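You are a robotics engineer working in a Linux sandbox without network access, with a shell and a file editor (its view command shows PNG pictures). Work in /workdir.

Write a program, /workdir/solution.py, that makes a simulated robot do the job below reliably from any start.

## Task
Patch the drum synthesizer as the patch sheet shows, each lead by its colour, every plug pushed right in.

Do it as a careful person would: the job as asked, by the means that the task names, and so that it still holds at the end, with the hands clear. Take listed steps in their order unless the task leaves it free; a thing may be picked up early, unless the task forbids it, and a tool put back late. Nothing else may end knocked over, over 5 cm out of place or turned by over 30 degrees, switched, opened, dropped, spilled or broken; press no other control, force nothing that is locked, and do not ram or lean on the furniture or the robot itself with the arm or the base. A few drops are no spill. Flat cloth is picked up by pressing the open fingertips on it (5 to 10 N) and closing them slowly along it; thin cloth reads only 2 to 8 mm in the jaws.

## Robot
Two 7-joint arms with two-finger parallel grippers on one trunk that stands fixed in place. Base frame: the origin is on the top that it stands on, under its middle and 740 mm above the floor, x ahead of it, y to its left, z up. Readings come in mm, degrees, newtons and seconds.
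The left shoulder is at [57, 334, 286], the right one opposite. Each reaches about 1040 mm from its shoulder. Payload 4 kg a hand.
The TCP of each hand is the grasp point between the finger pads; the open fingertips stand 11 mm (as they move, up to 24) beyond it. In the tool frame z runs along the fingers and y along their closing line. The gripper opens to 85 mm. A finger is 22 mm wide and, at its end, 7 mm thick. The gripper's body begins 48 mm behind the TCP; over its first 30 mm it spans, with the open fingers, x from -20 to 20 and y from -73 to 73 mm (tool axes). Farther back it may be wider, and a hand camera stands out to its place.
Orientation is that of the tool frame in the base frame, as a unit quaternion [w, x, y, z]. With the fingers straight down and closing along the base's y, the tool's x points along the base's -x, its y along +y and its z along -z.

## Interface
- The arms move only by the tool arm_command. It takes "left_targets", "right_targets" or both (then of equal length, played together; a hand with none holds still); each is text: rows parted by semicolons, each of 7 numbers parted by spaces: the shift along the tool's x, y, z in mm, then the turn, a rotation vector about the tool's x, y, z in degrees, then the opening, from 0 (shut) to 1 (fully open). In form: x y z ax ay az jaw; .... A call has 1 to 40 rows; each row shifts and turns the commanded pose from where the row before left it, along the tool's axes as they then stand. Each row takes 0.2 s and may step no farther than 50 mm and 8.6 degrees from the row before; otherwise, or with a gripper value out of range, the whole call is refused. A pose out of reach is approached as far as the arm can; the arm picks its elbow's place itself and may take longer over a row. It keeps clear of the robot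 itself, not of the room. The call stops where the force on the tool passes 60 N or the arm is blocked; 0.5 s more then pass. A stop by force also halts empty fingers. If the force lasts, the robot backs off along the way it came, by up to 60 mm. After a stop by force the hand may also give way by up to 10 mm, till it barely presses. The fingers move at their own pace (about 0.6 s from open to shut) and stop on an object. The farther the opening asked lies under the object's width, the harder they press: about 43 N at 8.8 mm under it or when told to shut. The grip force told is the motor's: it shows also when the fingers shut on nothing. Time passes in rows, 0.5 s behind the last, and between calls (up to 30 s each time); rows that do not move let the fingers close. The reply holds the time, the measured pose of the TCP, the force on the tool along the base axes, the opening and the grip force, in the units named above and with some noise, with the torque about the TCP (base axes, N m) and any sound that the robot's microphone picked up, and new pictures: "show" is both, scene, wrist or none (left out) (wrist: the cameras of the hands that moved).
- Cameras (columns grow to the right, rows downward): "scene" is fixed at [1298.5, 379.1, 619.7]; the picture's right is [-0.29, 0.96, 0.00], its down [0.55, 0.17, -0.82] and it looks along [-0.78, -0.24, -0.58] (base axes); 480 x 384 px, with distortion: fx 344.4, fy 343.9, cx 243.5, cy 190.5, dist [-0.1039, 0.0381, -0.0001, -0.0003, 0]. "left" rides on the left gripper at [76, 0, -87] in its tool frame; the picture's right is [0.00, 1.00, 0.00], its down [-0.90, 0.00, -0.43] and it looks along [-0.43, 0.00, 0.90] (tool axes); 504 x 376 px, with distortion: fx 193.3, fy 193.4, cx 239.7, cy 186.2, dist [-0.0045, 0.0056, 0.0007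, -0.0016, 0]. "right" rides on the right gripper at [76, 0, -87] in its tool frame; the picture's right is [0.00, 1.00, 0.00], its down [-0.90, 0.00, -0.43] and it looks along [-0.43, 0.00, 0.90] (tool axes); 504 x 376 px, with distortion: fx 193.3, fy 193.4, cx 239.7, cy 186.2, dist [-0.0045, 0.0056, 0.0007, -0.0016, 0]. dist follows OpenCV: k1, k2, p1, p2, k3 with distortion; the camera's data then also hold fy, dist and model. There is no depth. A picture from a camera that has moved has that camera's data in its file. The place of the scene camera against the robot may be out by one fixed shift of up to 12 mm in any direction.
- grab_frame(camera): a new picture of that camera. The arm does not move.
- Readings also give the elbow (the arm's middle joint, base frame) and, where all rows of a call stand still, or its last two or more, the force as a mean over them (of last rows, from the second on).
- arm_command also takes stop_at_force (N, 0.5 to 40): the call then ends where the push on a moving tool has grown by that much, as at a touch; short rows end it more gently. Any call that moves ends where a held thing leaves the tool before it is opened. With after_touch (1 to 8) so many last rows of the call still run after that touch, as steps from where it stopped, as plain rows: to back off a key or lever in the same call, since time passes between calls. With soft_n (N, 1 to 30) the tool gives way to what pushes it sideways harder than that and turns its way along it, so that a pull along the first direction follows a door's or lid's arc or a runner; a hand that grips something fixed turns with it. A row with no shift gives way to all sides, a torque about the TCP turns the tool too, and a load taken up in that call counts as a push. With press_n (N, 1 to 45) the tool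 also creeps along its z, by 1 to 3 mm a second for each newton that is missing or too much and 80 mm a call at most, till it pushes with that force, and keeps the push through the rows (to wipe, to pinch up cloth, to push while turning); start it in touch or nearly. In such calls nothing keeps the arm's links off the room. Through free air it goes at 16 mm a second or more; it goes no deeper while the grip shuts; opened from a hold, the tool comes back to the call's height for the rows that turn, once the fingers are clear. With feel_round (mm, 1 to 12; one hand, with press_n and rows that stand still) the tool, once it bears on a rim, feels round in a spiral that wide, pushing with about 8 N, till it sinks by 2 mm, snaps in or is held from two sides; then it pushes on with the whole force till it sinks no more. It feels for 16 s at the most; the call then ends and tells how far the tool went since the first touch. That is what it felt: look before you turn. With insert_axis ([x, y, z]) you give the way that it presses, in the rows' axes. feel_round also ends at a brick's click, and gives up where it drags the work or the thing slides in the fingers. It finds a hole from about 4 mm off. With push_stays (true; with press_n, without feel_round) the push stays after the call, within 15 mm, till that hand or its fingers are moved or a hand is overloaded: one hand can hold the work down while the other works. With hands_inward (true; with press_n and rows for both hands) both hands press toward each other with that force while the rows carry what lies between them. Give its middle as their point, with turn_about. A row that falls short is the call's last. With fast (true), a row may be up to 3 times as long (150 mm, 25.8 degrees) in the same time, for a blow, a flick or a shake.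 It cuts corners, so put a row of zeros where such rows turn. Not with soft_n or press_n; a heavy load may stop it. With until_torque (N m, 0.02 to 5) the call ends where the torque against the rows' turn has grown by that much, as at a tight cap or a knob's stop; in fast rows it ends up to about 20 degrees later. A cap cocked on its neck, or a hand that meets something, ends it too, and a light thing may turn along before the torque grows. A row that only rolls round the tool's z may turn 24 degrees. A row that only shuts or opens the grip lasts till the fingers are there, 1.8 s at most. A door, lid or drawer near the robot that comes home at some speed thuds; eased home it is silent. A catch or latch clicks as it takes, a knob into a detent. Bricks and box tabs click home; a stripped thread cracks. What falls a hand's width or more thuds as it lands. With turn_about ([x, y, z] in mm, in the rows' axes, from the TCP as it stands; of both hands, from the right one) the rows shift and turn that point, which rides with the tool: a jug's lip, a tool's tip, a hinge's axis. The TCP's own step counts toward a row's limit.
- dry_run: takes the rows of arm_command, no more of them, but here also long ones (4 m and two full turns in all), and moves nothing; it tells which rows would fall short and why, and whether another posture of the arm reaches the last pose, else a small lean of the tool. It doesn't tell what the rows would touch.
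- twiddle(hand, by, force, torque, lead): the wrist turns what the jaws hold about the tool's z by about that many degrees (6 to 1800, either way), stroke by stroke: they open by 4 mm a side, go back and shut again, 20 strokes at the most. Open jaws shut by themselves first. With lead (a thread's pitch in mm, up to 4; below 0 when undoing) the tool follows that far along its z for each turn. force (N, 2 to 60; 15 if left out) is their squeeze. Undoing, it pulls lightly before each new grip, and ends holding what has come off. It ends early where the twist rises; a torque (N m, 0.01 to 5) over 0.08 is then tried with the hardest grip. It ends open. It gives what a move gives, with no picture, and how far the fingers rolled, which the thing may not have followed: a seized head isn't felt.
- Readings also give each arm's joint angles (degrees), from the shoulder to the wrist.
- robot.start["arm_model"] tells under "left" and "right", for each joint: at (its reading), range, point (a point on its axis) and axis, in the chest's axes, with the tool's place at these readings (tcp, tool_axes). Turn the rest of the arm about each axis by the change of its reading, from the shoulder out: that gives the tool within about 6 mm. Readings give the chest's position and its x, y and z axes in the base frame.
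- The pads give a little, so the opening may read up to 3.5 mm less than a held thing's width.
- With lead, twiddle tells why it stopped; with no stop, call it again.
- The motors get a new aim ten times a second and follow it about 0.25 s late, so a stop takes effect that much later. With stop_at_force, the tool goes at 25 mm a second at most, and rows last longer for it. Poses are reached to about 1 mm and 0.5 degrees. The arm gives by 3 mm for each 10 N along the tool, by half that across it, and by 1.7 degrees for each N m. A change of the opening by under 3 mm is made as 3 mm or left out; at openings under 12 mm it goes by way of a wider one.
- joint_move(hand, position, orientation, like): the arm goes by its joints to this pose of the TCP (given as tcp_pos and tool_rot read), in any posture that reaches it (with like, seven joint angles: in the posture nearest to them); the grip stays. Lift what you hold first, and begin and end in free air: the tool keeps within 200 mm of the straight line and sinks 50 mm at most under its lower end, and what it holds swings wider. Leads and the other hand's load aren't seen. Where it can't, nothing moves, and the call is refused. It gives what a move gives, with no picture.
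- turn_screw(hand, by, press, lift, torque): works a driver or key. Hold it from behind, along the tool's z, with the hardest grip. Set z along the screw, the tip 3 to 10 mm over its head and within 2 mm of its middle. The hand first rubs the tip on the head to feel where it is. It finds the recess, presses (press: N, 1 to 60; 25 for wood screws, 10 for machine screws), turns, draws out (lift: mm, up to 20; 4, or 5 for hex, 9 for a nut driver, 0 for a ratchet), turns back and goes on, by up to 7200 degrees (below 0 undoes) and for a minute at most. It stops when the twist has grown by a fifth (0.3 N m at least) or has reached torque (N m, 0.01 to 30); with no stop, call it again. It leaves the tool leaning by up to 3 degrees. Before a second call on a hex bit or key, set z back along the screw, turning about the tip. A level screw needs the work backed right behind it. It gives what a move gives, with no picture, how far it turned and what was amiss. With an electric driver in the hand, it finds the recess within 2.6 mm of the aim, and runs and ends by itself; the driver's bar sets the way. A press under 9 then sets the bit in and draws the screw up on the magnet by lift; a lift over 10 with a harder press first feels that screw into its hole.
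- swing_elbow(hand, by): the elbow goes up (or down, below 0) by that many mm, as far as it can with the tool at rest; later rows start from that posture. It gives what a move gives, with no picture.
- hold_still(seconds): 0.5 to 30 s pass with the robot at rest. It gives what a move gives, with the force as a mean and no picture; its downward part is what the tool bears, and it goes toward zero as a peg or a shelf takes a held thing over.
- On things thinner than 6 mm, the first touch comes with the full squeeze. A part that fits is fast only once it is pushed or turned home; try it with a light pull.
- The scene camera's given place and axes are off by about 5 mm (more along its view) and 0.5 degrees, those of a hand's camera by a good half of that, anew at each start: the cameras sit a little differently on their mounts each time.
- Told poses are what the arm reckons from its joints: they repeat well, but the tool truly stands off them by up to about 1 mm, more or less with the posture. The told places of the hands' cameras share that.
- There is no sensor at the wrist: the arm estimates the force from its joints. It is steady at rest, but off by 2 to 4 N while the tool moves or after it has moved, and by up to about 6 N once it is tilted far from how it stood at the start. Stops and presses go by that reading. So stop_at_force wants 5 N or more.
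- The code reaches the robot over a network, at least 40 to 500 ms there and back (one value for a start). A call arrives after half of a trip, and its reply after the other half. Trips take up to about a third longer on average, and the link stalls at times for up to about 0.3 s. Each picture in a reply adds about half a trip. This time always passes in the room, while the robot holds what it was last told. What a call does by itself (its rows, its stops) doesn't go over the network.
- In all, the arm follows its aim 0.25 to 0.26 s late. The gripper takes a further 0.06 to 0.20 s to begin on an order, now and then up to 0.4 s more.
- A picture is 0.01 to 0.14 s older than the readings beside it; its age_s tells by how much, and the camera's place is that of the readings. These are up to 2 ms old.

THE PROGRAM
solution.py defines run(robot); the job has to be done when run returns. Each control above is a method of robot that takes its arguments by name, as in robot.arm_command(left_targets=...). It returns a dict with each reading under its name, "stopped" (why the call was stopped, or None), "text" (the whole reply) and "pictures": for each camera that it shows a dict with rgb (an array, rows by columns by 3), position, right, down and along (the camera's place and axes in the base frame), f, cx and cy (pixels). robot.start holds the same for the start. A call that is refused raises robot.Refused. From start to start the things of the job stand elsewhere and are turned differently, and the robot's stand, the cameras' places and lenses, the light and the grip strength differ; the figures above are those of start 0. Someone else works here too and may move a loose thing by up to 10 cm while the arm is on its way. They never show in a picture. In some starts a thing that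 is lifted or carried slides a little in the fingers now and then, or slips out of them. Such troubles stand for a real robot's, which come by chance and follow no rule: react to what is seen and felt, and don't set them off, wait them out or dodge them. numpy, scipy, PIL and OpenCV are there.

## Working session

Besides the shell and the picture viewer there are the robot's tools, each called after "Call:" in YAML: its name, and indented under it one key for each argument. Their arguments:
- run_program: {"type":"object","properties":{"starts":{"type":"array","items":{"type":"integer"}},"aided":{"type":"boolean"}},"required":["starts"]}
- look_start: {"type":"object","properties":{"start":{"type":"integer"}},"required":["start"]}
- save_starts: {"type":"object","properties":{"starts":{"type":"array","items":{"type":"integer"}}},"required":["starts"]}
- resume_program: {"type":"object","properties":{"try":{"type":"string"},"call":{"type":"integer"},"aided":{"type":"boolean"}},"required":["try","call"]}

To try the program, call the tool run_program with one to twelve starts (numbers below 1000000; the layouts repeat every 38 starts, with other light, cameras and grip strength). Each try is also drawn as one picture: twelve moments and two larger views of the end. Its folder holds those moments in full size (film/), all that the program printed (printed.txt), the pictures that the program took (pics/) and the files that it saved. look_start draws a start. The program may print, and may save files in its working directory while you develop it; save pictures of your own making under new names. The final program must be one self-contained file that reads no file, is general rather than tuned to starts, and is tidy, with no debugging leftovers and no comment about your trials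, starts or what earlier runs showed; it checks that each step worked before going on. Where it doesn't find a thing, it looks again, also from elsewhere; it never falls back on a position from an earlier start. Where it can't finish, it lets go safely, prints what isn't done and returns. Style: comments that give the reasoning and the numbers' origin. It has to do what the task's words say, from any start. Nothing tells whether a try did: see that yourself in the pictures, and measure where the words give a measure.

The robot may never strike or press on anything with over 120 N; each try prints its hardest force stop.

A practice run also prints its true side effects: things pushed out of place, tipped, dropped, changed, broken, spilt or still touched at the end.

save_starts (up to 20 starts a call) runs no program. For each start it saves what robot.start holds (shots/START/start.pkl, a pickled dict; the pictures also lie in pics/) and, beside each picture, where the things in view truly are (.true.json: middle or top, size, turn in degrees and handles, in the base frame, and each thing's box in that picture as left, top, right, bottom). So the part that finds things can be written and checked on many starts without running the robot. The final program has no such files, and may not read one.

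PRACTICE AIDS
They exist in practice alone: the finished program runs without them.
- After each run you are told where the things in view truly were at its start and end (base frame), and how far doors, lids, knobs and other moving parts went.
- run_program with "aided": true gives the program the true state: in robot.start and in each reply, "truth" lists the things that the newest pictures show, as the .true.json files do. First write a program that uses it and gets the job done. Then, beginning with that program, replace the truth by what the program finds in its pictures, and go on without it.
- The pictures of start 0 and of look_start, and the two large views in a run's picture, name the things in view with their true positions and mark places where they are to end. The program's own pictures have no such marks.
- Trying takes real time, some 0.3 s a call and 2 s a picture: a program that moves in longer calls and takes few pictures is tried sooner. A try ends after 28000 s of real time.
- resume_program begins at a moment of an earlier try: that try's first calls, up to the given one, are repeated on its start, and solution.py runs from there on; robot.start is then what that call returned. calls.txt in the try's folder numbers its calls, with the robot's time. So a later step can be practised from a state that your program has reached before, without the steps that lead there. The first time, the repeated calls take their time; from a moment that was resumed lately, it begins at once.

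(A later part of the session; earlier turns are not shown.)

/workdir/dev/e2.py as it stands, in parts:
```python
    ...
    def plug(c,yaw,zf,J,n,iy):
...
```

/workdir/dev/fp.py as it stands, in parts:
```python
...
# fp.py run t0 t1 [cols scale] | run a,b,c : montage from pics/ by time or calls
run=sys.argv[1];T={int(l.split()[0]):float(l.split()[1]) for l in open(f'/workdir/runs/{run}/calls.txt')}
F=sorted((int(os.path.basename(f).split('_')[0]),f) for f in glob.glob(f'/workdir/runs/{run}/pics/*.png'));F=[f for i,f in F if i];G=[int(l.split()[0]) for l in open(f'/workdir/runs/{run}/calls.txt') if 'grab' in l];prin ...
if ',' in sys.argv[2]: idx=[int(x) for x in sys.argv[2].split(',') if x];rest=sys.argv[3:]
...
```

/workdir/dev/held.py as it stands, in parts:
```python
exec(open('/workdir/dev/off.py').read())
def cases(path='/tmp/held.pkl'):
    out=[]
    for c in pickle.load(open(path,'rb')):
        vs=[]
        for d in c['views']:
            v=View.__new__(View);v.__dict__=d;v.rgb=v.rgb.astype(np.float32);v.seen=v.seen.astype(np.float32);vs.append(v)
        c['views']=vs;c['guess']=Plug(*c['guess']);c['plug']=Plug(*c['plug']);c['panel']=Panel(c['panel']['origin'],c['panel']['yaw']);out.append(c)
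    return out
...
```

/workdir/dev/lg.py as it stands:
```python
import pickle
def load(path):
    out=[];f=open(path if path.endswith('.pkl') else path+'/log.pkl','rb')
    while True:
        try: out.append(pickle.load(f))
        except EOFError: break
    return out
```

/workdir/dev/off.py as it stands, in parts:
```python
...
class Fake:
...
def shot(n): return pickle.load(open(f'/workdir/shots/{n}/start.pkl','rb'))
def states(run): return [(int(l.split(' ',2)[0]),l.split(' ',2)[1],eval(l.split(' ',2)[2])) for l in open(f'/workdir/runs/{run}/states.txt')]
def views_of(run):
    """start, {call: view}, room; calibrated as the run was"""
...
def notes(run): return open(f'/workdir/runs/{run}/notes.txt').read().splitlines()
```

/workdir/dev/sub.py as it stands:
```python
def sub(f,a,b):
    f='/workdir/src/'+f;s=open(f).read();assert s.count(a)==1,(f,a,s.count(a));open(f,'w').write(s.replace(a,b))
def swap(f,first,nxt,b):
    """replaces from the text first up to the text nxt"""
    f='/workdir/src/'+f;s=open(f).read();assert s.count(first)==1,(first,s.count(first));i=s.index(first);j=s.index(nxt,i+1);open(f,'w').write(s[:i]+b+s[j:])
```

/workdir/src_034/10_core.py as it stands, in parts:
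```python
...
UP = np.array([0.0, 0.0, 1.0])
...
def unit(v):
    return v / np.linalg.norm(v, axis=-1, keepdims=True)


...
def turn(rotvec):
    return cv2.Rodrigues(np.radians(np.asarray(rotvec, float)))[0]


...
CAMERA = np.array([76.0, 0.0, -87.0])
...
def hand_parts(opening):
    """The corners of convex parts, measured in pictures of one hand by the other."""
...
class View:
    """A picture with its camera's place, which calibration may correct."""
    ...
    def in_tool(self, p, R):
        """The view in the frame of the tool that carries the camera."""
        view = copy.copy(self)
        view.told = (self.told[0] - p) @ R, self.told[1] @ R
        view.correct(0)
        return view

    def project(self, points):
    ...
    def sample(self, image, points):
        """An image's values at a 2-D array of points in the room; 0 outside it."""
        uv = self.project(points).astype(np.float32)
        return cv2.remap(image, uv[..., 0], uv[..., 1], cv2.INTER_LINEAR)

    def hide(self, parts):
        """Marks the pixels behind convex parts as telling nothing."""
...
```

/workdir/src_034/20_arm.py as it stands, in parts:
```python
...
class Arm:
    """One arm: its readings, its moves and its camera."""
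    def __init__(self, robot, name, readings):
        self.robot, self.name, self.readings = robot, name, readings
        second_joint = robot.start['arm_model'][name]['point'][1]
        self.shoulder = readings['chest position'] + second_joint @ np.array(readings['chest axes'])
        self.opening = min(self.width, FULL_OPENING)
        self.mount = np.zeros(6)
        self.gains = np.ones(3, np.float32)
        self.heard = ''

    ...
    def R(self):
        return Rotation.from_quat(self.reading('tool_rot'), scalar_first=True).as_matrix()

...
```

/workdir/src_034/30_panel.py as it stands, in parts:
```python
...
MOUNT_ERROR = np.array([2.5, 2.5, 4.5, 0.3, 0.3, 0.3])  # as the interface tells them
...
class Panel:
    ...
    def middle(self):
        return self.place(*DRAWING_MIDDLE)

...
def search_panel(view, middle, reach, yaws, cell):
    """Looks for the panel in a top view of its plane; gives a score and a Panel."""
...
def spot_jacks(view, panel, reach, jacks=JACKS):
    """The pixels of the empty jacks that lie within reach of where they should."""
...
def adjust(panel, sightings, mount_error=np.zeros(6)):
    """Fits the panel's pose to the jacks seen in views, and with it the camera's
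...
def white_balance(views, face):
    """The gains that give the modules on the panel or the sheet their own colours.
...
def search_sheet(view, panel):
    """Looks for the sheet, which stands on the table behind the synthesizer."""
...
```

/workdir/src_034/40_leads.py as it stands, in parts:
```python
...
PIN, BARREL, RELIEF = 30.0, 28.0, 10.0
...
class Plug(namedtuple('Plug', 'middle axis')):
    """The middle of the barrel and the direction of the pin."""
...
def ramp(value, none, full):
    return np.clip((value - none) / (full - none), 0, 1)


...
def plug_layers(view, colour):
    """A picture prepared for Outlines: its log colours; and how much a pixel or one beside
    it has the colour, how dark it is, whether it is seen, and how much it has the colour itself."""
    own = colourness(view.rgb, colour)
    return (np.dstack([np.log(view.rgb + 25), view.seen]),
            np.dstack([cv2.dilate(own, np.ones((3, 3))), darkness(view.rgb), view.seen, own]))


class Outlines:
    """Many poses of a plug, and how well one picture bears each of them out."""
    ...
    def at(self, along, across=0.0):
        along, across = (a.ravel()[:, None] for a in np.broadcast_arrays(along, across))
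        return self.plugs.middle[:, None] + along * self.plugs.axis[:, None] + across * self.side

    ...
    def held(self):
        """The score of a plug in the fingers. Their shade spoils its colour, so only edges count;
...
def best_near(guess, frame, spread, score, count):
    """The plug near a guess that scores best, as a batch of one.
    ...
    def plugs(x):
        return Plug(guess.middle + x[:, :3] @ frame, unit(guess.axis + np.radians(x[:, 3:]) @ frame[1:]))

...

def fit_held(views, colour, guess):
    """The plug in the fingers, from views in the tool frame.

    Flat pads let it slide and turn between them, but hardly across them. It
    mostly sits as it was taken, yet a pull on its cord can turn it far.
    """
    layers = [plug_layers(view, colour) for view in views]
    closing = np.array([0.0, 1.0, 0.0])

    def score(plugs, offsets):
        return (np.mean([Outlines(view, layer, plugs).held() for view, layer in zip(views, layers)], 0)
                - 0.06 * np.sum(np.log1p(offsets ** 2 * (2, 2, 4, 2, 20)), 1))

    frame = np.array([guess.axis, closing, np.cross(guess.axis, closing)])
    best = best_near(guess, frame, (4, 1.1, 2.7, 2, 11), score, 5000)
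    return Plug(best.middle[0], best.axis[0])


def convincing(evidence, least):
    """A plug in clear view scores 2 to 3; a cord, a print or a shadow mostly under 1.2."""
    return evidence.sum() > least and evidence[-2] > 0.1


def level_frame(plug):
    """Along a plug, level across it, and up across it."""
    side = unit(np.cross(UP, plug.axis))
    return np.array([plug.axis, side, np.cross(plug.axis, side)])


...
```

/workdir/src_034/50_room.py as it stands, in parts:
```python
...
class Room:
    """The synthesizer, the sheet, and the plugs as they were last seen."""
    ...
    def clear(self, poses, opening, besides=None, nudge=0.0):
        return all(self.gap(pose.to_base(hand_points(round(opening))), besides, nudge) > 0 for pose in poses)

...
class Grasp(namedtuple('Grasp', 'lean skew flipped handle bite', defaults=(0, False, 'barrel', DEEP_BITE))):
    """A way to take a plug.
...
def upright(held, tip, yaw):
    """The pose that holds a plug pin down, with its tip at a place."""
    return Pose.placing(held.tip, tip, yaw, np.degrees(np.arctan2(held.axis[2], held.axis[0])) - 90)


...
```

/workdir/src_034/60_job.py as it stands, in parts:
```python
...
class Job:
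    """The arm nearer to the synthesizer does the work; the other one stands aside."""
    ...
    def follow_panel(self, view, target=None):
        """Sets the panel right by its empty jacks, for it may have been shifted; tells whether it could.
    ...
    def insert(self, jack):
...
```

View /workdir/v/a.png

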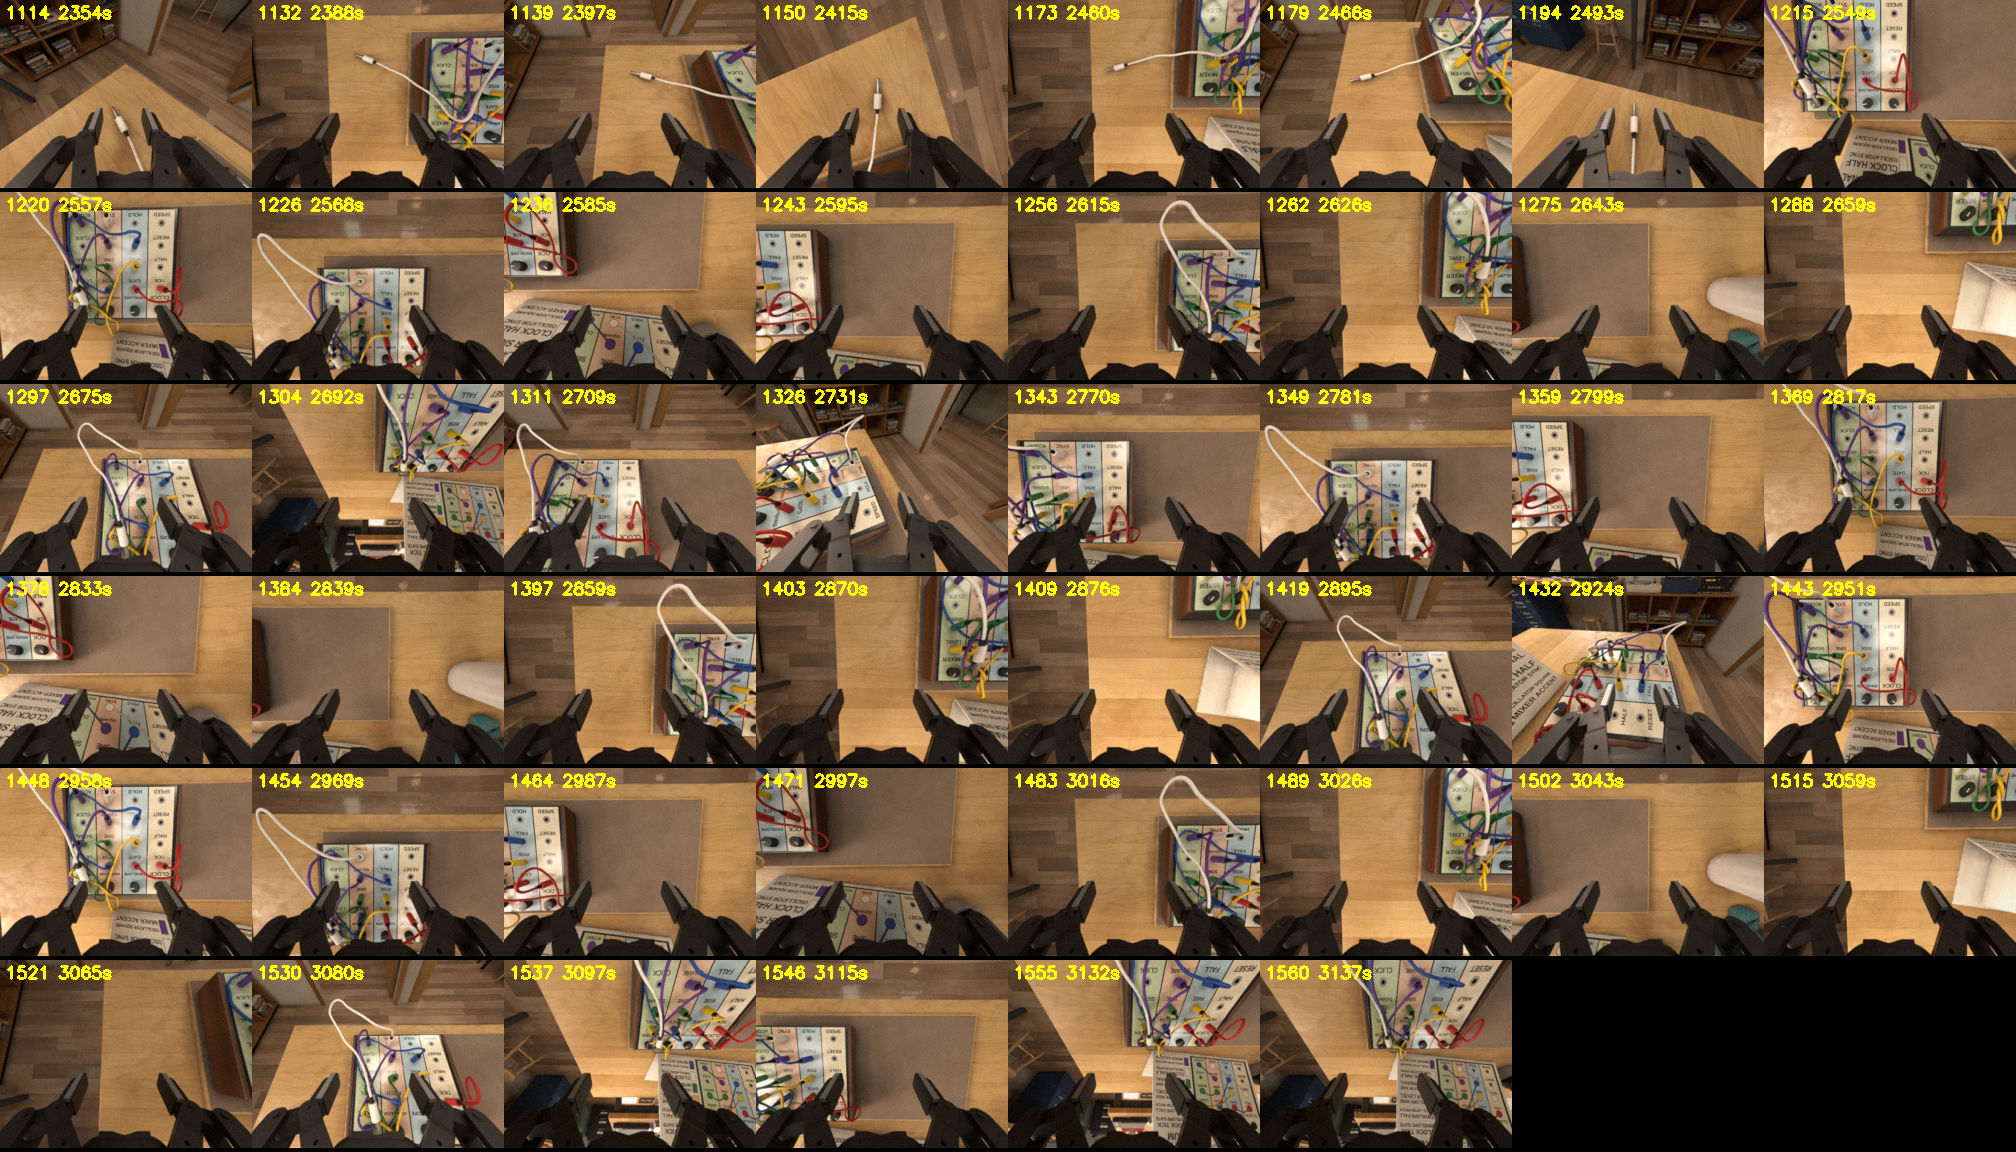

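```bash
cd /workdir/dev && cat > fr.py <<'EOF'
"""views of a run of the final build, from its pics"""
from off import *
import os
def frames(run):
    d='/workdir/runs/'+run
    F=[f for i,f in sorted((int(os.path.basename(f).split('_')[0]),f) for f in glob.glob(d+'/pics/*.png')) if i]
    G=[int(l.split()[0]) for l in open(d+'/calls.txt') if 'grab' in l]
    def pic(f):
        p=json.load(open(f[:-3]+'json'));p['rgb']=cv2.imread(f)[:,:,::-1].copy();return p
    s=pic(d+'/pics/000_left.png');ax=np.array([s[k] for k in('right','down','along')]);R0=np.diag([-1.,1,-1]);A=ax@R0
    P={i:pic(f) for i,f in zip(G,F)}
    def tool(i):
        p=P[i];ax=np.array([p[k] for k in('right','down','along')]);R=ax.T@A;u,_,vt=np.linalg.svd(R);R=u@vt
        return np.array(p['position'])-R@CAMERA,R
    def view(i,w=85,cal=None):
        v=View('left',P[i],*(cal or C));p,R=tool(i);v.hide([p+x@R.T for x in hand_parts(w)[:-1]]);v.p,v.R,v.call=p,R,i;return v
    C=(np.ones(3,np.float32),np.zeros(6))
    V=[view(i) for i in G[:3]]
    _,panel=search_panel(V[0],V[0].position,200,np.arange(120,150),2)
    for reach in (8,3.5):
        S=[(v,j) for v in V if len(j:=spot_jacks(v,panel,reach))>=4];panel,mount,miss=adjust(panel,S,MOUNT_ERROR)
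    C=(white_balance(V,panel),mount);room=Room(panel);room.sheet=search_sheet(view(G[3]),panel)[1]
    return G,view,room,C
PATCH={'red': [(0, 0), (1, 0)], 'white': [(0, 1), (2, 3)], 'yellow': [(1, 1), (3, 0)], 'blue': [(1, 2), (2, 0)], 'green': [(2, 1), (3, 1)], 'purple': [(2, 2), (3, 3)]}
def draw(v,plugs,centre,half,sc=6,marks=()):
    c=v.project(centre);M=np.array([[sc,0,(half-c[0])*sc],[0,sc,(half-c[1])*sc]])
    im=cv2.warpAffine(np.clip(v.rgb[:,:,::-1]*1.2,0,255).astype(np.uint8),M,(2*half*sc,)*2,flags=cv2.INTER_CUBIC)
    f=lambda p:tuple(int(x) for x in (v.project(p)-c+half)*sc)
    for pl,col in plugs:
        side=unit(np.cross(pl.axis,pl.middle-v.position))
        for a,b,r in((-14,14,7),(14,44,3.1),(-24,-14,4.4)):
            for s in(1,-1): cv2.line(im,f(pl.middle+a*pl.axis+s*r*side),f(pl.middle+b*pl.axis+s*r*side),col,1)
        cv2.circle(im,f(pl.tip),2,col,-1)
    for m in marks: cv2.drawMarker(im,f(m),(255,0,255),cv2.MARKER_CROSS,10,1)
    cv2.putText(im,str(v.call),(5,18),0,0.6,(0,255,255),2);return im
def sheet_of(ims,cols):
    while len(ims)%cols: ims.append(ims[0]*0)
    cv2.imwrite('/workdir/v/a.png',np.vstack([np.hstack(ims[i:i+cols]) for i in range(0,len(ims),cols)]))
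EOF
cat > t_miss.py <<'EOF'
from fr import *
ims=[]
for run,cases,truth in (('034_start1061',[('red',(1,0),858,861),('red',(1,0),974,977)],{(1,0):(536,174),(2,3):(674,116),(3,0):(616,253),(0,1):(529,102)}),
   ('034_start1063',[('yellow',(1,1),380,383),('yellow',(1,1),393,396),('yellow',(1,1),458,461),('yellow',(1,1),471,474),('red',(1,0),870,873),('red',(1,0),883,886)],{(1,0):(505,141),(2,3):(643,84),(3,0):(584,221),(0,0):(466,101)})):
    G,view,room,C=frames(run);print(run,C,[room.panel.jack(j)[:2]-t for j,t in truth.items()])
    j=Job.__new__(Job);j.room=room;p0=room.panel
    for colour,jack,a,b in cases:
        V=[view(a,14),view(b,14)];pitch=np.degrees(np.arctan2(V[0].R[2,0],-V[0].R[2,2]));lean=min((63,58,53,48,44),key=lambda l:abs(l-90-pitch))
        g=Grasp(lean,bite=6.5);room.panel=p0;T=[]
        for v in V:
            js=spot_jacks(v,room.panel,4);ok=j.follow_panel(v,jack);T.append(v.in_tool(v.p,v.R));h=fit_held(T,colour,g.held())
            print(' ',v.call,colour,'pitch %.1f'%pitch,'jacks',len(js),jack in js,'panel moved',room.panel.jack(jack)-p0.jack(jack),'held',h.middle-g.held().middle,h.tip-g.held().tip,'%.1f'%(upright(h,UP,0).pitch-lean+90))
        for t in T: ims.append(draw(t,[(h,(0,255,0)),(g.held(),(255,255,0))],h.middle+h.axis*8,42,6))
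sheet_of(ims,4)
EOF
python t_miss.py; grep -h entry ../runs/030_*/notes.txt | awk '{print $0}' | grep -v -E "sank|snap" | cut -c1-170 | head -20; grep -h entry ../runs/030_*/notes.txt | wc -l
```

```text
034_start1061 (array([1.9, 2.1, 2. ], dtype=float32), array([0., 0., 0., 0., 0., 0.])) [array([ 180.7, -268.8]), array([ 98.3, -72.7]), array([  20.1, -270. ]), array([ 259.9, -202.7])]
  858 red pitch -32.2 jacks 0 False panel moved [0. 0. 0.] held [ 2.5 -3.3  3.7] [ 2.1 -4.   4. ] 0.7
  861 red pitch -32.2 jacks 0 False panel moved [0. 0. 0.] held [ 2.5 -4.6  3.5] [ 2.4 -8.   3.4] 0.0
  974 red pitch -27.1 jacks 0 False panel moved [0. 0. 0.] held [-0.2 -3.1  0.3] [-0.4 -3.3  0.4] 0.3
  977 red pitch -27.1 jacks 0 False panel moved [0. 0. 0.] held [-0.1 -3.3  0.2] [-0.4 -3.5  0.4] 0.4
034_start1063 (array([1.3, 1.4, 1.6], dtype=float32), array([0., 0., 0., 0., 0., 0.])) [array([-43. ,  28.6]), array([-104.5,  213.3]), array([-189.4,   38. ]), array([29.7, 23.8])]
  380 yellow pitch -28.2 jacks 0 False panel moved [0. 0. 0.] held [-4.   2.1 -7.7] [  4.7   2.  -13.6] -13.8
  383 yellow pitch -28.2 jacks 0 False panel moved [0. 0. 0.] held [ -6.3   4.  -10.6] [ -5.8   5.5 -10.9] -0.8
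  393 yellow pitch -33.3 jacks 0 False panel moved [0. 0. 0.] held [ -7.9   3.5 -12.7] [-31.2   3.4  -6. ] 32.0
  396 yellow pitch -33.3 jacks 0 False panel moved [0. 0. 0.] held [-5.8  3.3 -8.4] [-9.6  2.8 -6.3] 5.6
  458 yellow pitch -46.1 jacks 0 False panel moved [0. 0. 0.] held [-1.5  1.9 -1.6] [-1.3 -1.9 -2. ] -0.5
  461 yellow pitch -46.1 jacks 0 False panel moved [0. 0. 0.] held [-1.4  1.7 -1.6] [-1.2 -1.8 -2. ] -0.6
  471 yellow pitch -46.5 jacks 0 False panel moved [0. 0. 0.] held [-4.8  3.3 -4.1] [-5.6  3.2 -3.3] 1.5
  474 yellow pitch -46.5 jacks 0 False panel moved [0. 0. 0.] held [-3.7  3.4 -3. ] [-7.4  3.4  0.4] 6.5
  870 red pitch -26.9 jacks 0 False panel moved [0. 0. 0.] held [-2.7  4.9 -5.3] [-2.3  7.4 -5.6] -0.5
  873 red pitch -26.9 jacks 0 False panel moved [0. 0. 0.] held [-3.2  2.8 -5.9] [-2.2  3.  -6.4] -1.5
  883 red pitch -29.7 jacks 0 False panel moved [0. 0. 0.] held [-6.5  3.7 -9.5] [-7.8  4.4 -8.7] 2.0
  886 red pitch -29.7 jacks 0 False panel moved [0. 0. 0.] held [-6.6  3.7 -9.5] [-8.   4.3 -8.6] 2.1
#189 416s   entry (2, 1) -31.35 [  0.8   0.6 -20.8] [-0.6 -1.6 -1.9] [-1.4  0.5  7.8] 13.90  
#800 1715s   entry (0, 1) -42.23 [ 1.9 -2.2 -2.5] [-0.7 -0.3 -0.5] [-3.  -1.2  6.8] 13.90  
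#58 106s   entry (1, 2) -32.24 [  1.6  -0.8 -21.9] [ 1.1 -1.   1.3] [-1.7  1.3 11.8] 13.50  
#587 1128s   entry (0, 0) -26.61 [  0.5   0.1 -20.1] [-0.1 -0.8 -0.3] [ 1.3 -0.8  9.3] 14.00  
#605 1417s   entry (0, 0) -33.96 [-1.  -1.1 -1. ] [-0.2  0.1 -1.1] [ 1.  -2.8  6.8] 14.00  
136
numpy/_core/fromnumeric.py:3860: RuntimeWarning: Mean of empty slice.
  return _methods._mean(a, axis=axis, dtype=dtype,
numpy/_core/_methods.py:144: RuntimeWarning: invalid value encountered in scalar divide
  ret = ret.dtype.type(ret / rcount)
```

View /workdir/v/a.png

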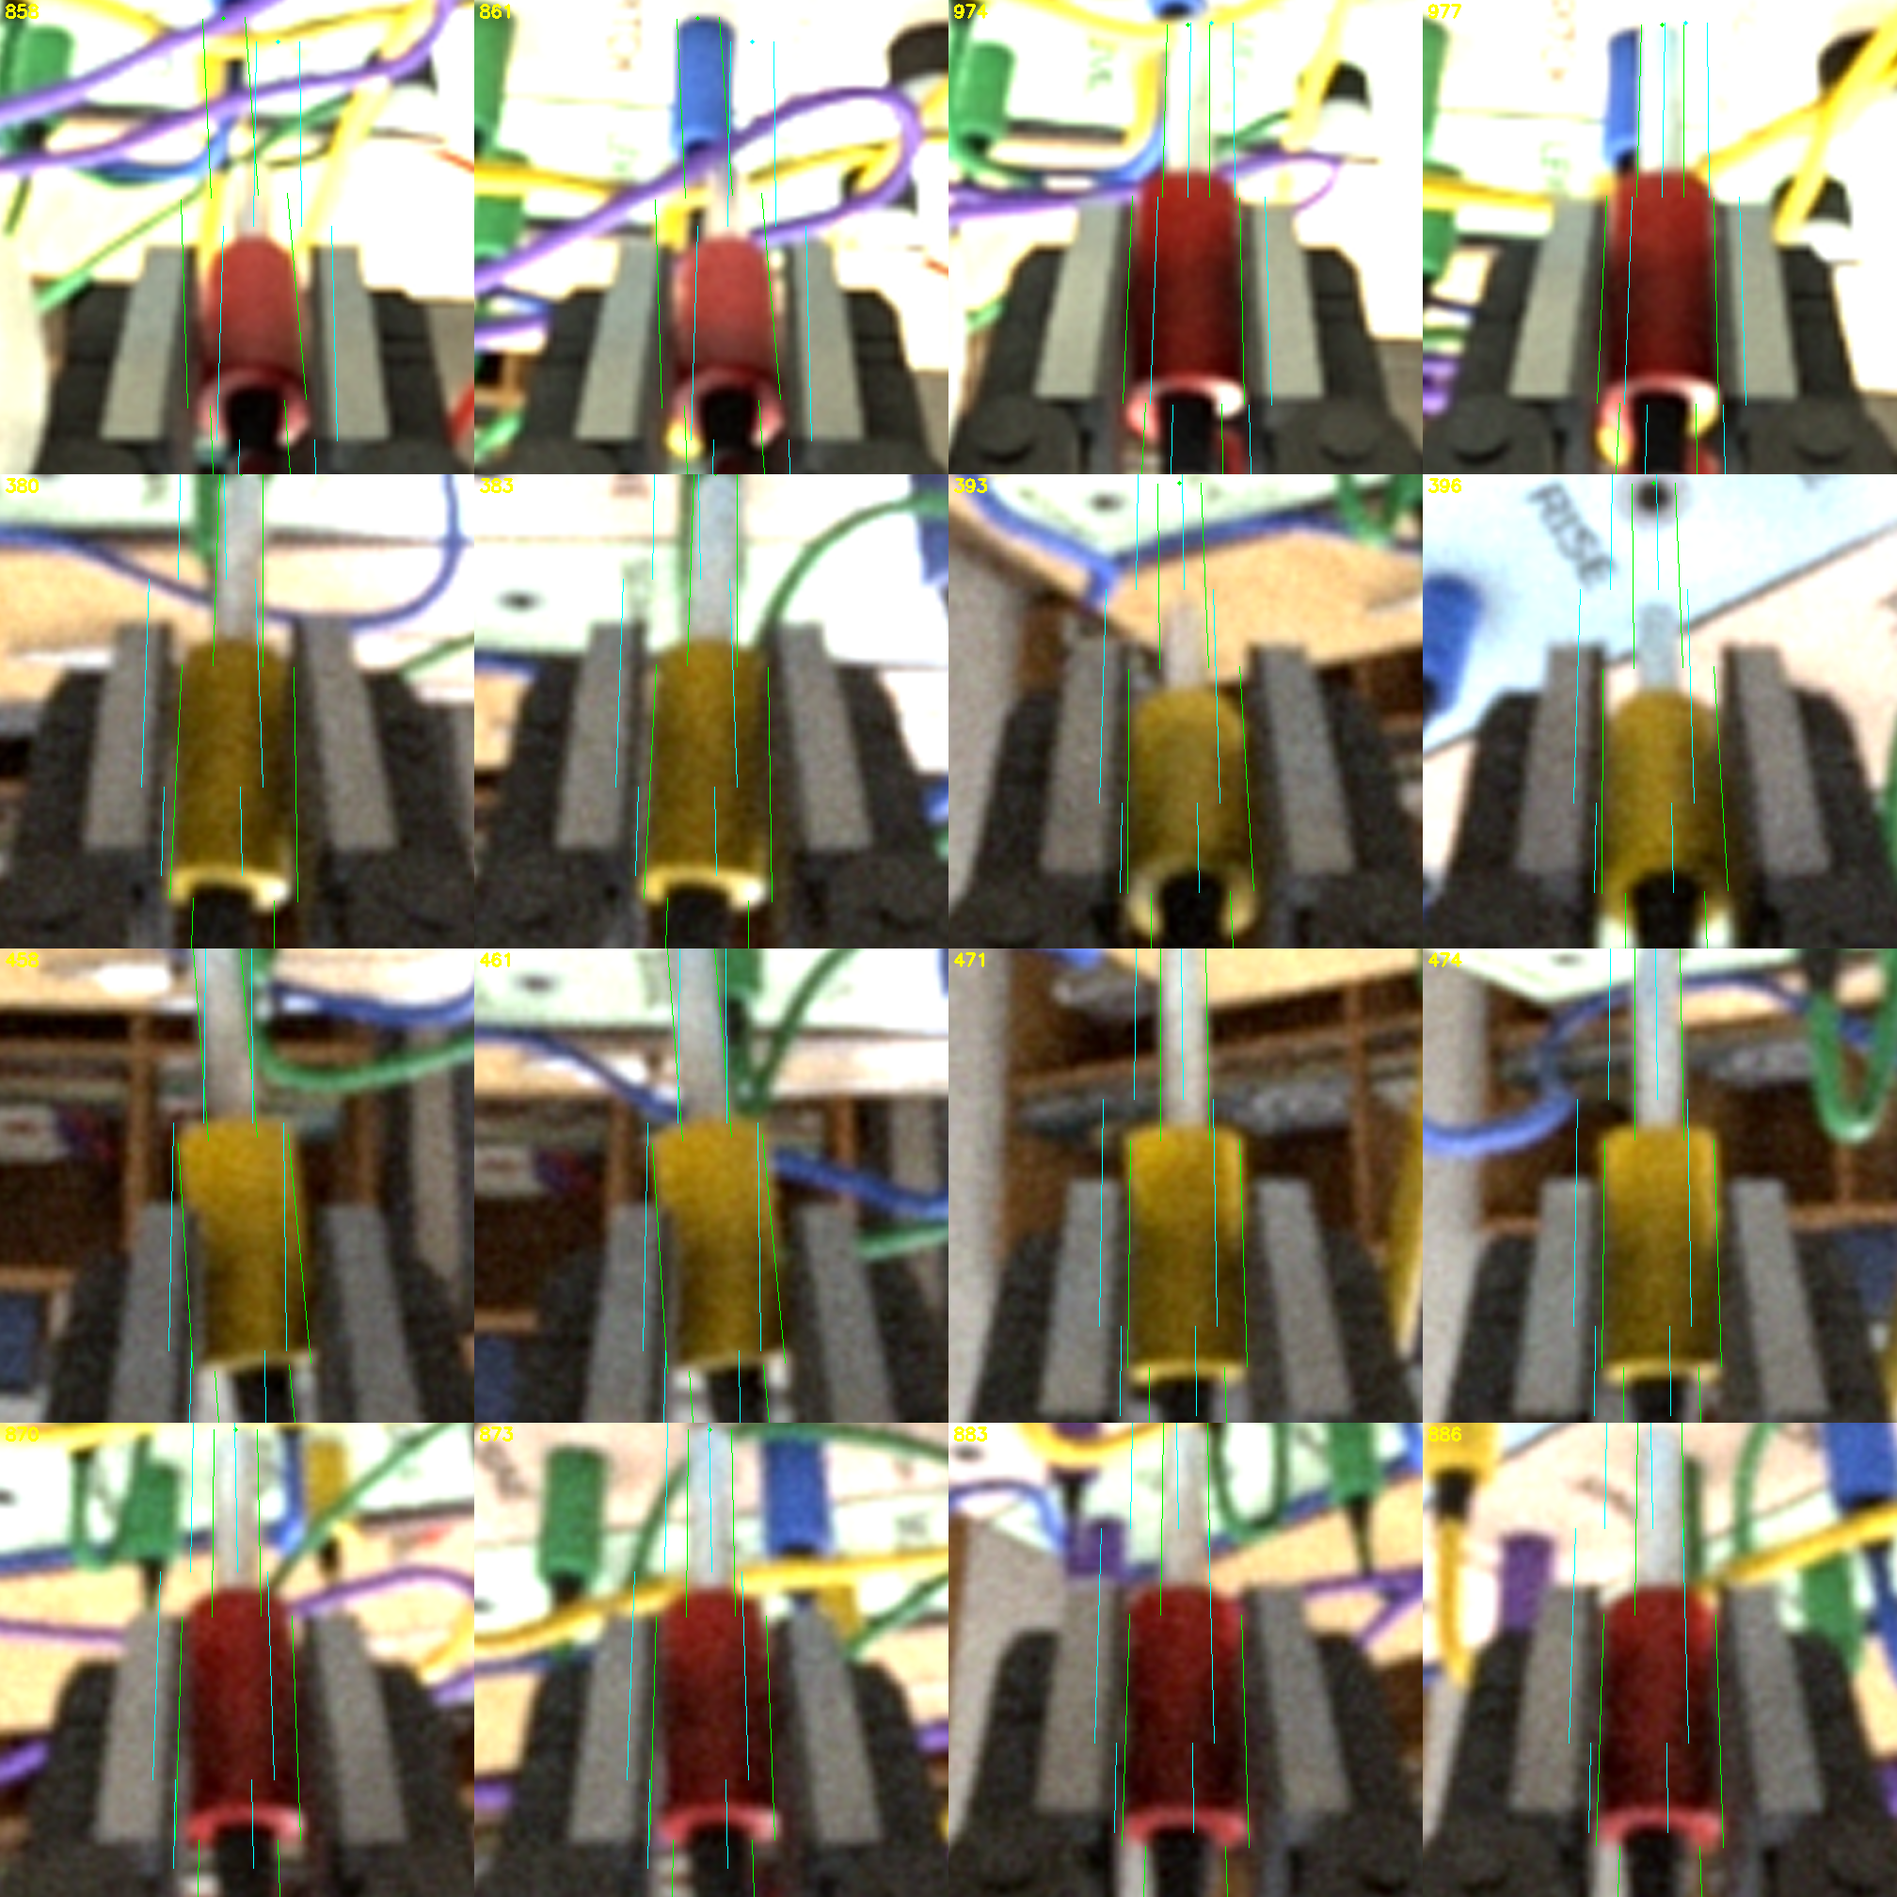

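```bash
cd /workdir/dev && sed -i 's/np.arange(120,150)/np.arange(30,60)/' fr.py && sed -i 's/v.rgb\[:,:,::-1\]\*1.2/v.rgb[:,:,::-1]*0.9/' fr.py && sed -i 's/h.axis\*8,42,6/h.axis*12,46,5/' t_miss.py && python t_miss.py
```

```text
034_start1061 (array([1.1, 1.1, 1. ], dtype=float32), array([ 2.6, -0.8, -3.3, -0. , -0.1,  0. ])) [array([-1.3,  0.5]), array([-2.1,  0.6]), array([-2.1,  0.7]), array([-1.3,  0.3])]
  858 red pitch -32.2 jacks 5 True panel moved [ 1.7 -0.1  0. ] held [ 2.9 -1.   3.6] [ 3.3 -1.8  3.4] -0.5
  861 red pitch -32.2 jacks 5 True panel moved [ 1.5 -0.1  0. ] held [ 2.7 -2.3  3.5] [ 3.4 -6.   2.9] -1.1
  974 red pitch -27.1 jacks 6 True panel moved [ 1.6 -0.1  0. ] held [ 0.2 -0.8  0. ] [ 0.9 -1.  -0.4] -1.0
  977 red pitch -27.1 jacks 6 True panel moved [ 1.7 -0.5  0. ] held [ 0.2 -0.8 -0. ] [ 0.7 -1.2 -0.3] -0.8
034_start1063 (array([1., 1., 1.], dtype=float32), array([-2.2, -3.7,  4.2, -0.1, -0.3,  0. ])) [array([-2.3,  1. ]), array([-2.8,  0.7]), array([-2.5,  0.6]), array([-2.7,  1.2])]
  380 yellow pitch -28.2 jacks 12 True panel moved [0.8 0.6 0. ] held [-4.1  0.7 -7.2] [-3.7  2.4 -7.4] -0.7
  383 yellow pitch -28.2 jacks 8 True panel moved [1.  0.8 0. ] held [-4.2  0.8 -7.1] [-3.7  2.4 -7.4] -0.7
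  393 yellow pitch -33.3 jacks 9 True panel moved [1.6 0.2 0. ] held [-5.5  0.4 -8.8] [-29.2   0.3  -2.2] 32.5
  396 yellow pitch -33.3 jacks 6 True panel moved [0.5 0.  0. ] held [-10.2   0.1   3.7] [-10.5  -0.4   3.9] 0.4
  458 yellow pitch -46.1 jacks 6 True panel moved [0.6 0.7 0. ] held [ 1.1 -0.5  1.5] [ 0.6 -5.2  1.7] 0.6
  461 yellow pitch -46.1 jacks 9 True panel moved [0.9 0.7 0. ] held [ 1.2 -0.6  1.6] [ 0.7 -5.   1.8] 0.7
  471 yellow pitch -46.5 jacks 8 True panel moved [1.6 0.8 0. ] held [-0.7  0.1 -1.2] [ 1.5 -0.3 -3.7] -4.3
  474 yellow pitch -46.5 jacks 9 True panel moved [1.5 0.8 0. ] held [-1.7  0.2 -1.3] [-4.1  0.2  1. ] 4.2
  870 red pitch -26.9 jacks 9 True panel moved [1.8 0.9 0. ] held [-1.2  0.9 -1.6] [-0.2  4.1 -2.2] -1.4
  873 red pitch -26.9 jacks 7 True panel moved [2.  0.8 0. ] held [-1.3  0.1 -2.2] [-0.4 -0.2 -2.7] -1.4
  883 red pitch -29.7 jacks 10 True panel moved [1.9 0.4 0. ] held [-4.2  0.6 -5.7] [-6.4  1.3 -4.4] 3.4
  886 red pitch -29.7 jacks 7 True panel moved [1.6 0.2 0. ] held [-4.3  0.6 -5.6] [-6.5  1.2 -4.4] 3.3
```

View /workdir/v/a.png

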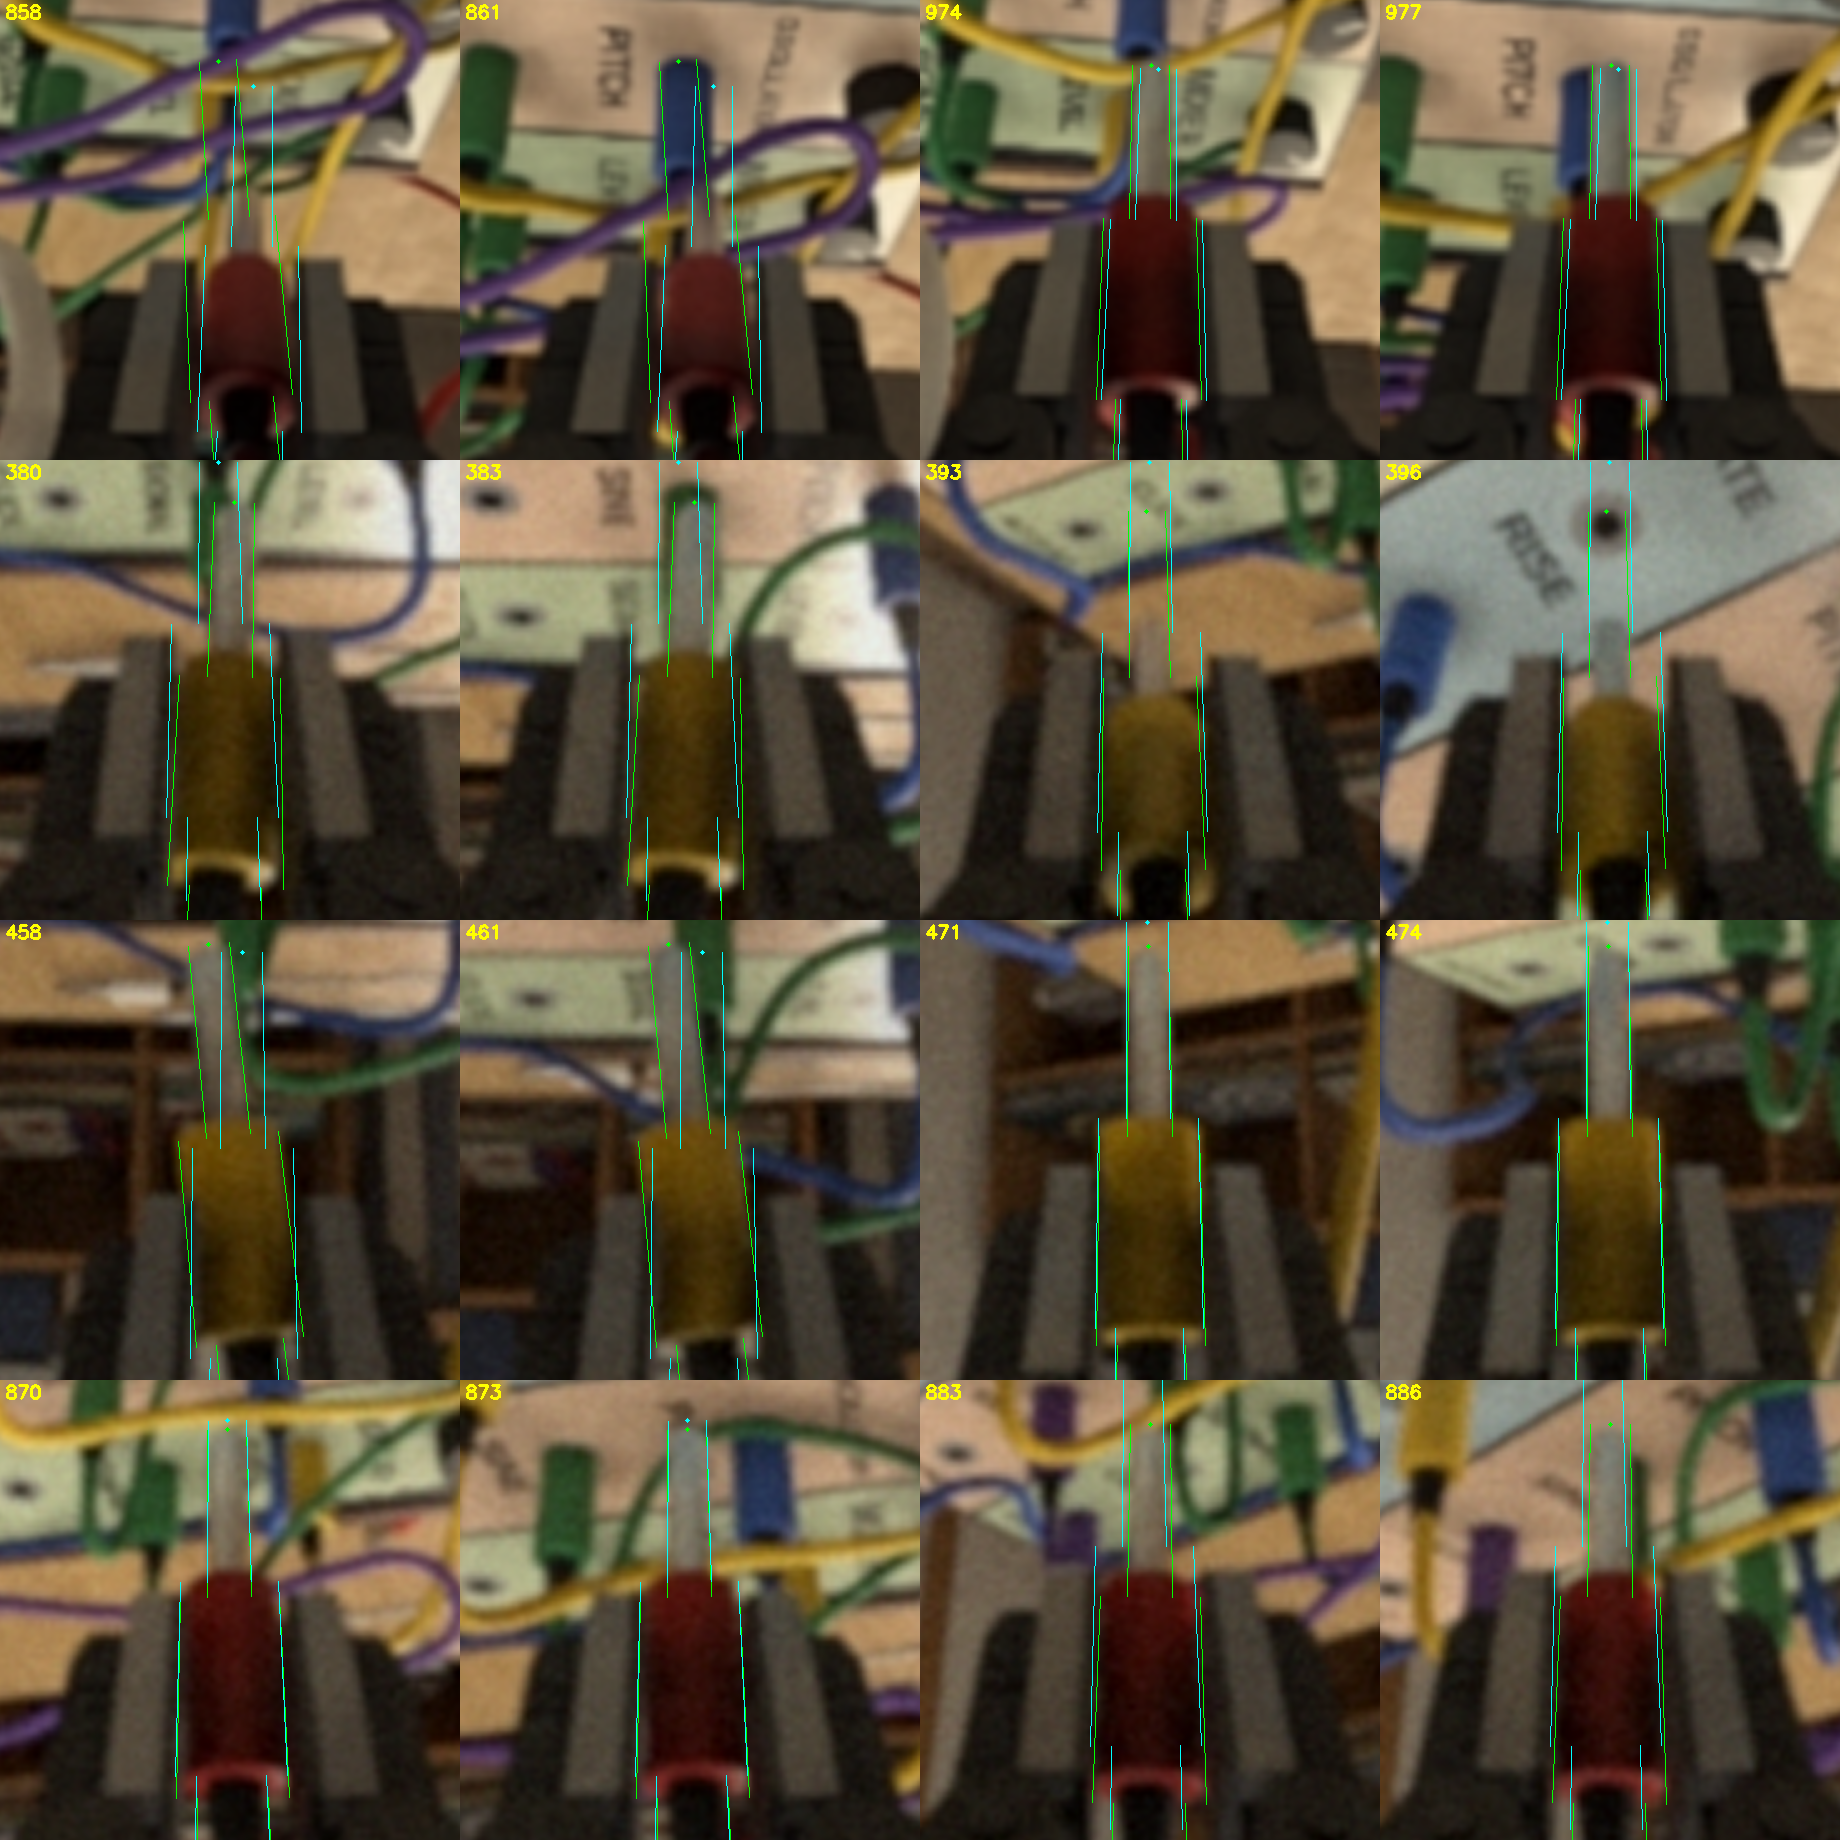

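```bash
cd /workdir && cat > /tmp/e6.py <<'EOF'
import sys; sys.path.insert(0,'/workdir/dev')
from sub import *
swap('40_leads.py','def fit_held(','def convincing(','''def fit_held(views, colour, guess):
    """The plug in the fingers, from views in the tool frame.

    Flat pads let it slide and turn between them, but hardly across them. It
    mostly sits as it was taken, yet a pull on its cord can turn it far. It looks
    alike in all views, which tells it from the background, for that changes.
    """
    layers = [plug_layers(view, colour) for view in views]
    change = ramp(np.ptp([layer[0] for layer in layers], axis=0)[..., :3].max(-1), 0.1, 0.3)
    closing, spread = np.array([0.0, 1.0, 0.0]), (4, 1.1, 2.7, 2, 11)

    def frame(plug):
        return np.array([plug.axis, closing, np.cross(plug.axis, closing)])

    def score(plugs, _=None):
        offsets = np.hstack([(plugs.middle - guess.middle) @ frame(guess).T,
                             np.degrees(np.arcsin(plugs.axis @ frame(guess)[1:].T))]) / spread
        outlines = [Outlines(view, layer, plugs) for view, layer in zip(views, layers)]
        inside = views[0].sample(change, outlines[0].at(np.linspace(BARREL / 2, BARREL / 2 + PIN - 4, 9)))
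        return (np.mean([outline.held() for outline in outlines], 0) - 1.5 * inside.mean(1)
                - 0.06 * np.sum(np.log1p(offsets ** 2 * (2, 2, 4, 2, 20)), 1))

    starts = [guess._replace(axis=turn(closing * angle) @ guess.axis) for angle in (0, 28, -28)]
    best = max((best_near(start, frame(start), spread, score, 5000) for start in starts), key=score)
    return Plug(best.middle[0], best.axis[0])


''')
EOF
python /tmp/e6.py && cd dev && python t_miss.py | cut -c1-10,50- && cat > t_held.py <<'EOF'
from off import *
from fr import draw,sheet_of
import re,os,time
old={};s=open('/workdir/src_034/40_leads.py').read();s=s[s.index('def fit_held'):s.index('def convincing')].replace('fit_held','fit_old');exec(s)
D=[]
if os.path.exists('/tmp/held.pkl'): D=pickle.load(open('/tmp/held.pkl','rb'))
else:
  for run in sorted(os.listdir('/workdir/runs')):
    if not run.startswith('030') or run.endswith('64'): continue
    st,V,room=views_of(run);H=[]
    for l in notes(run):
        if m:=re.search(r"plan direct .*lean=(\d+)",l): lean=int(m[1])
        if m:=re.search(r" grip \S+ \S+ (\S+)",l): bite=float(m[1])
        if m:=re.match(r"#(\d+) .* held (\w+)",l): H.append(int(m[1]));col=m[2]
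        if (m:=re.search(r"entry \(\d, \d\) \S+ \[(.*?)\]",l)) and len(H)>=2:
            T=[]
            for c in H[-2:]:
                v=V[c];a=Arm(Fake(st),v.name,v.rd);t=v.in_tool(a.p,a.R);t.rgb=t.rgb.astype(np.float16);t.lens={k:x for k,x in t.lens.items() if k!='rgb'};t.rd=None;t.seen=t.seen.astype(np.uint8);T.append(t)
            D.append((run,col,lean,bite,T,[float(x) for x in m[1].split()]));H=[]
  pickle.dump(D,open('/tmp/held.pkl','wb'))
ims=[];E=[];t0=time.time()
for run,col,lean,bite,T,e in D:
    for t in T: t.rgb=t.rgb.astype(np.float32);t.seen=t.seen.astype(np.float32)
    g=Grasp(lean,bite=bite).held();a=fit_old(T,col,g);b=fit_held(T,col,g);d=b.tip-a.tip;E.append(np.linalg.norm(d))
    if E[-1]>1.5:
        print(run,T[0].call,col,'old',a.tip-g.tip,'%.0f'%(upright(a,UP,0).pitch-lean+90),'new',b.tip-g.tip,'%.0f'%(upright(b,UP,0).pitch-lean+90),'entry',e)
        ims+=[draw(t,[(b,(0,255,0)),(a,(0,0,255))],g.middle+g.axis*12,46,4) for t in T]
    T.clear()
print(len(E),np.percentile(E,[50,75,90,100]),time.time()-t0)
if ims: sheet_of(ims[:30],6)
EOF
python t_held.py
```

```text
034_start132), array([ 2.6, -0.8, -3.3, -0. , -0.1,  0. ])) [array([-1.3,  0.5]), array([-2.1,  0.6]), array([-2.1,  0.7]), array([-1.3,  0.3])]
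  858 red 1.7 -0.1  0. ] held [ 2.9 -1.   3.6] [ 3.3 -1.8  3.3] -0.6
  861 red 1.5 -0.1  0. ] held [-1.2 -1.  -1.5] [-23.7  -1.9   5.1] 30.8
  974 red 1.6 -0.1  0. ] held [ 0.2 -0.8  0. ] [ 0.9 -1.  -0.4] -1.0
  977 red 1.7 -0.5  0. ] held [ 0.1 -0.8 -0.1] [ 0.2 -1.3 -0.1] -0.1
034_start1, array([-2.2, -3.7,  4.2, -0.1, -0.3,  0. ])) [array([-2.3,  1. ]), array([-2.8,  0.7]), array([-2.5,  0.6]), array([-2.7,  1.2])]
  380 yelld [0.8 0.6 0. ] held [-4.2  0.7 -7.2] [-3.8  2.4 -7.4] -0.6
  383 yell [1.  0.8 0. ] held [-4.1  0.8 -6.9] [-3.7  2.3 -7.2] -0.6
  393 yell [1.6 0.2 0. ] held [-5.5  0.4 -8.8] [-29.1   0.3  -2.1] 32.4
  396 yell [0.5 0.  0. ] held [-5.7  0.2 -8.9] [-29.3   0.3  -2.3] 32.3
  458 yell [0.6 0.7 0. ] held [ 1.1 -0.5  1.6] [ 0.7 -5.2  1.7] 0.5
  461 yell [0.9 0.7 0. ] held [ 1.3 -0.6  1.5] [ 0.8 -5.1  1.7] 0.5
  471 yell [1.6 0.8 0. ] held [-0.7  0.1 -1.2] [ 1.5 -0.3 -3.7] -4.3
  474 yell [1.5 0.8 0. ] held [-1.8  0.2 -1.3] [-4.3  0.5  1.1] 4.5
  870 red .8 0.9 0. ] held [-1.2  0.9 -1.6] [-0.2  4.  -2.2] -1.5
  873 red .  0.8 0. ] held [-1.4  0.  -2.3] [-0.5 -0.1 -2.7] -1.3
  883 red 1.9 0.4 0. ] held [-4.1  0.6 -5.7] [-6.4  1.3 -4.4] 3.4
  886 red .6 0.2 0. ] held [-4.3  0.5 -5.9] [-6.9  0.8 -4.4] 3.8Traceback (most recent call last):
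  File "/workdir/dev/t_held.py", line 22, in <module>
    for run,col,lean,bite,T,e in D:
        ^^^^^^^^^^^^^^^^^^^^^
ValueError: too many values to unpack (expected 6)
```

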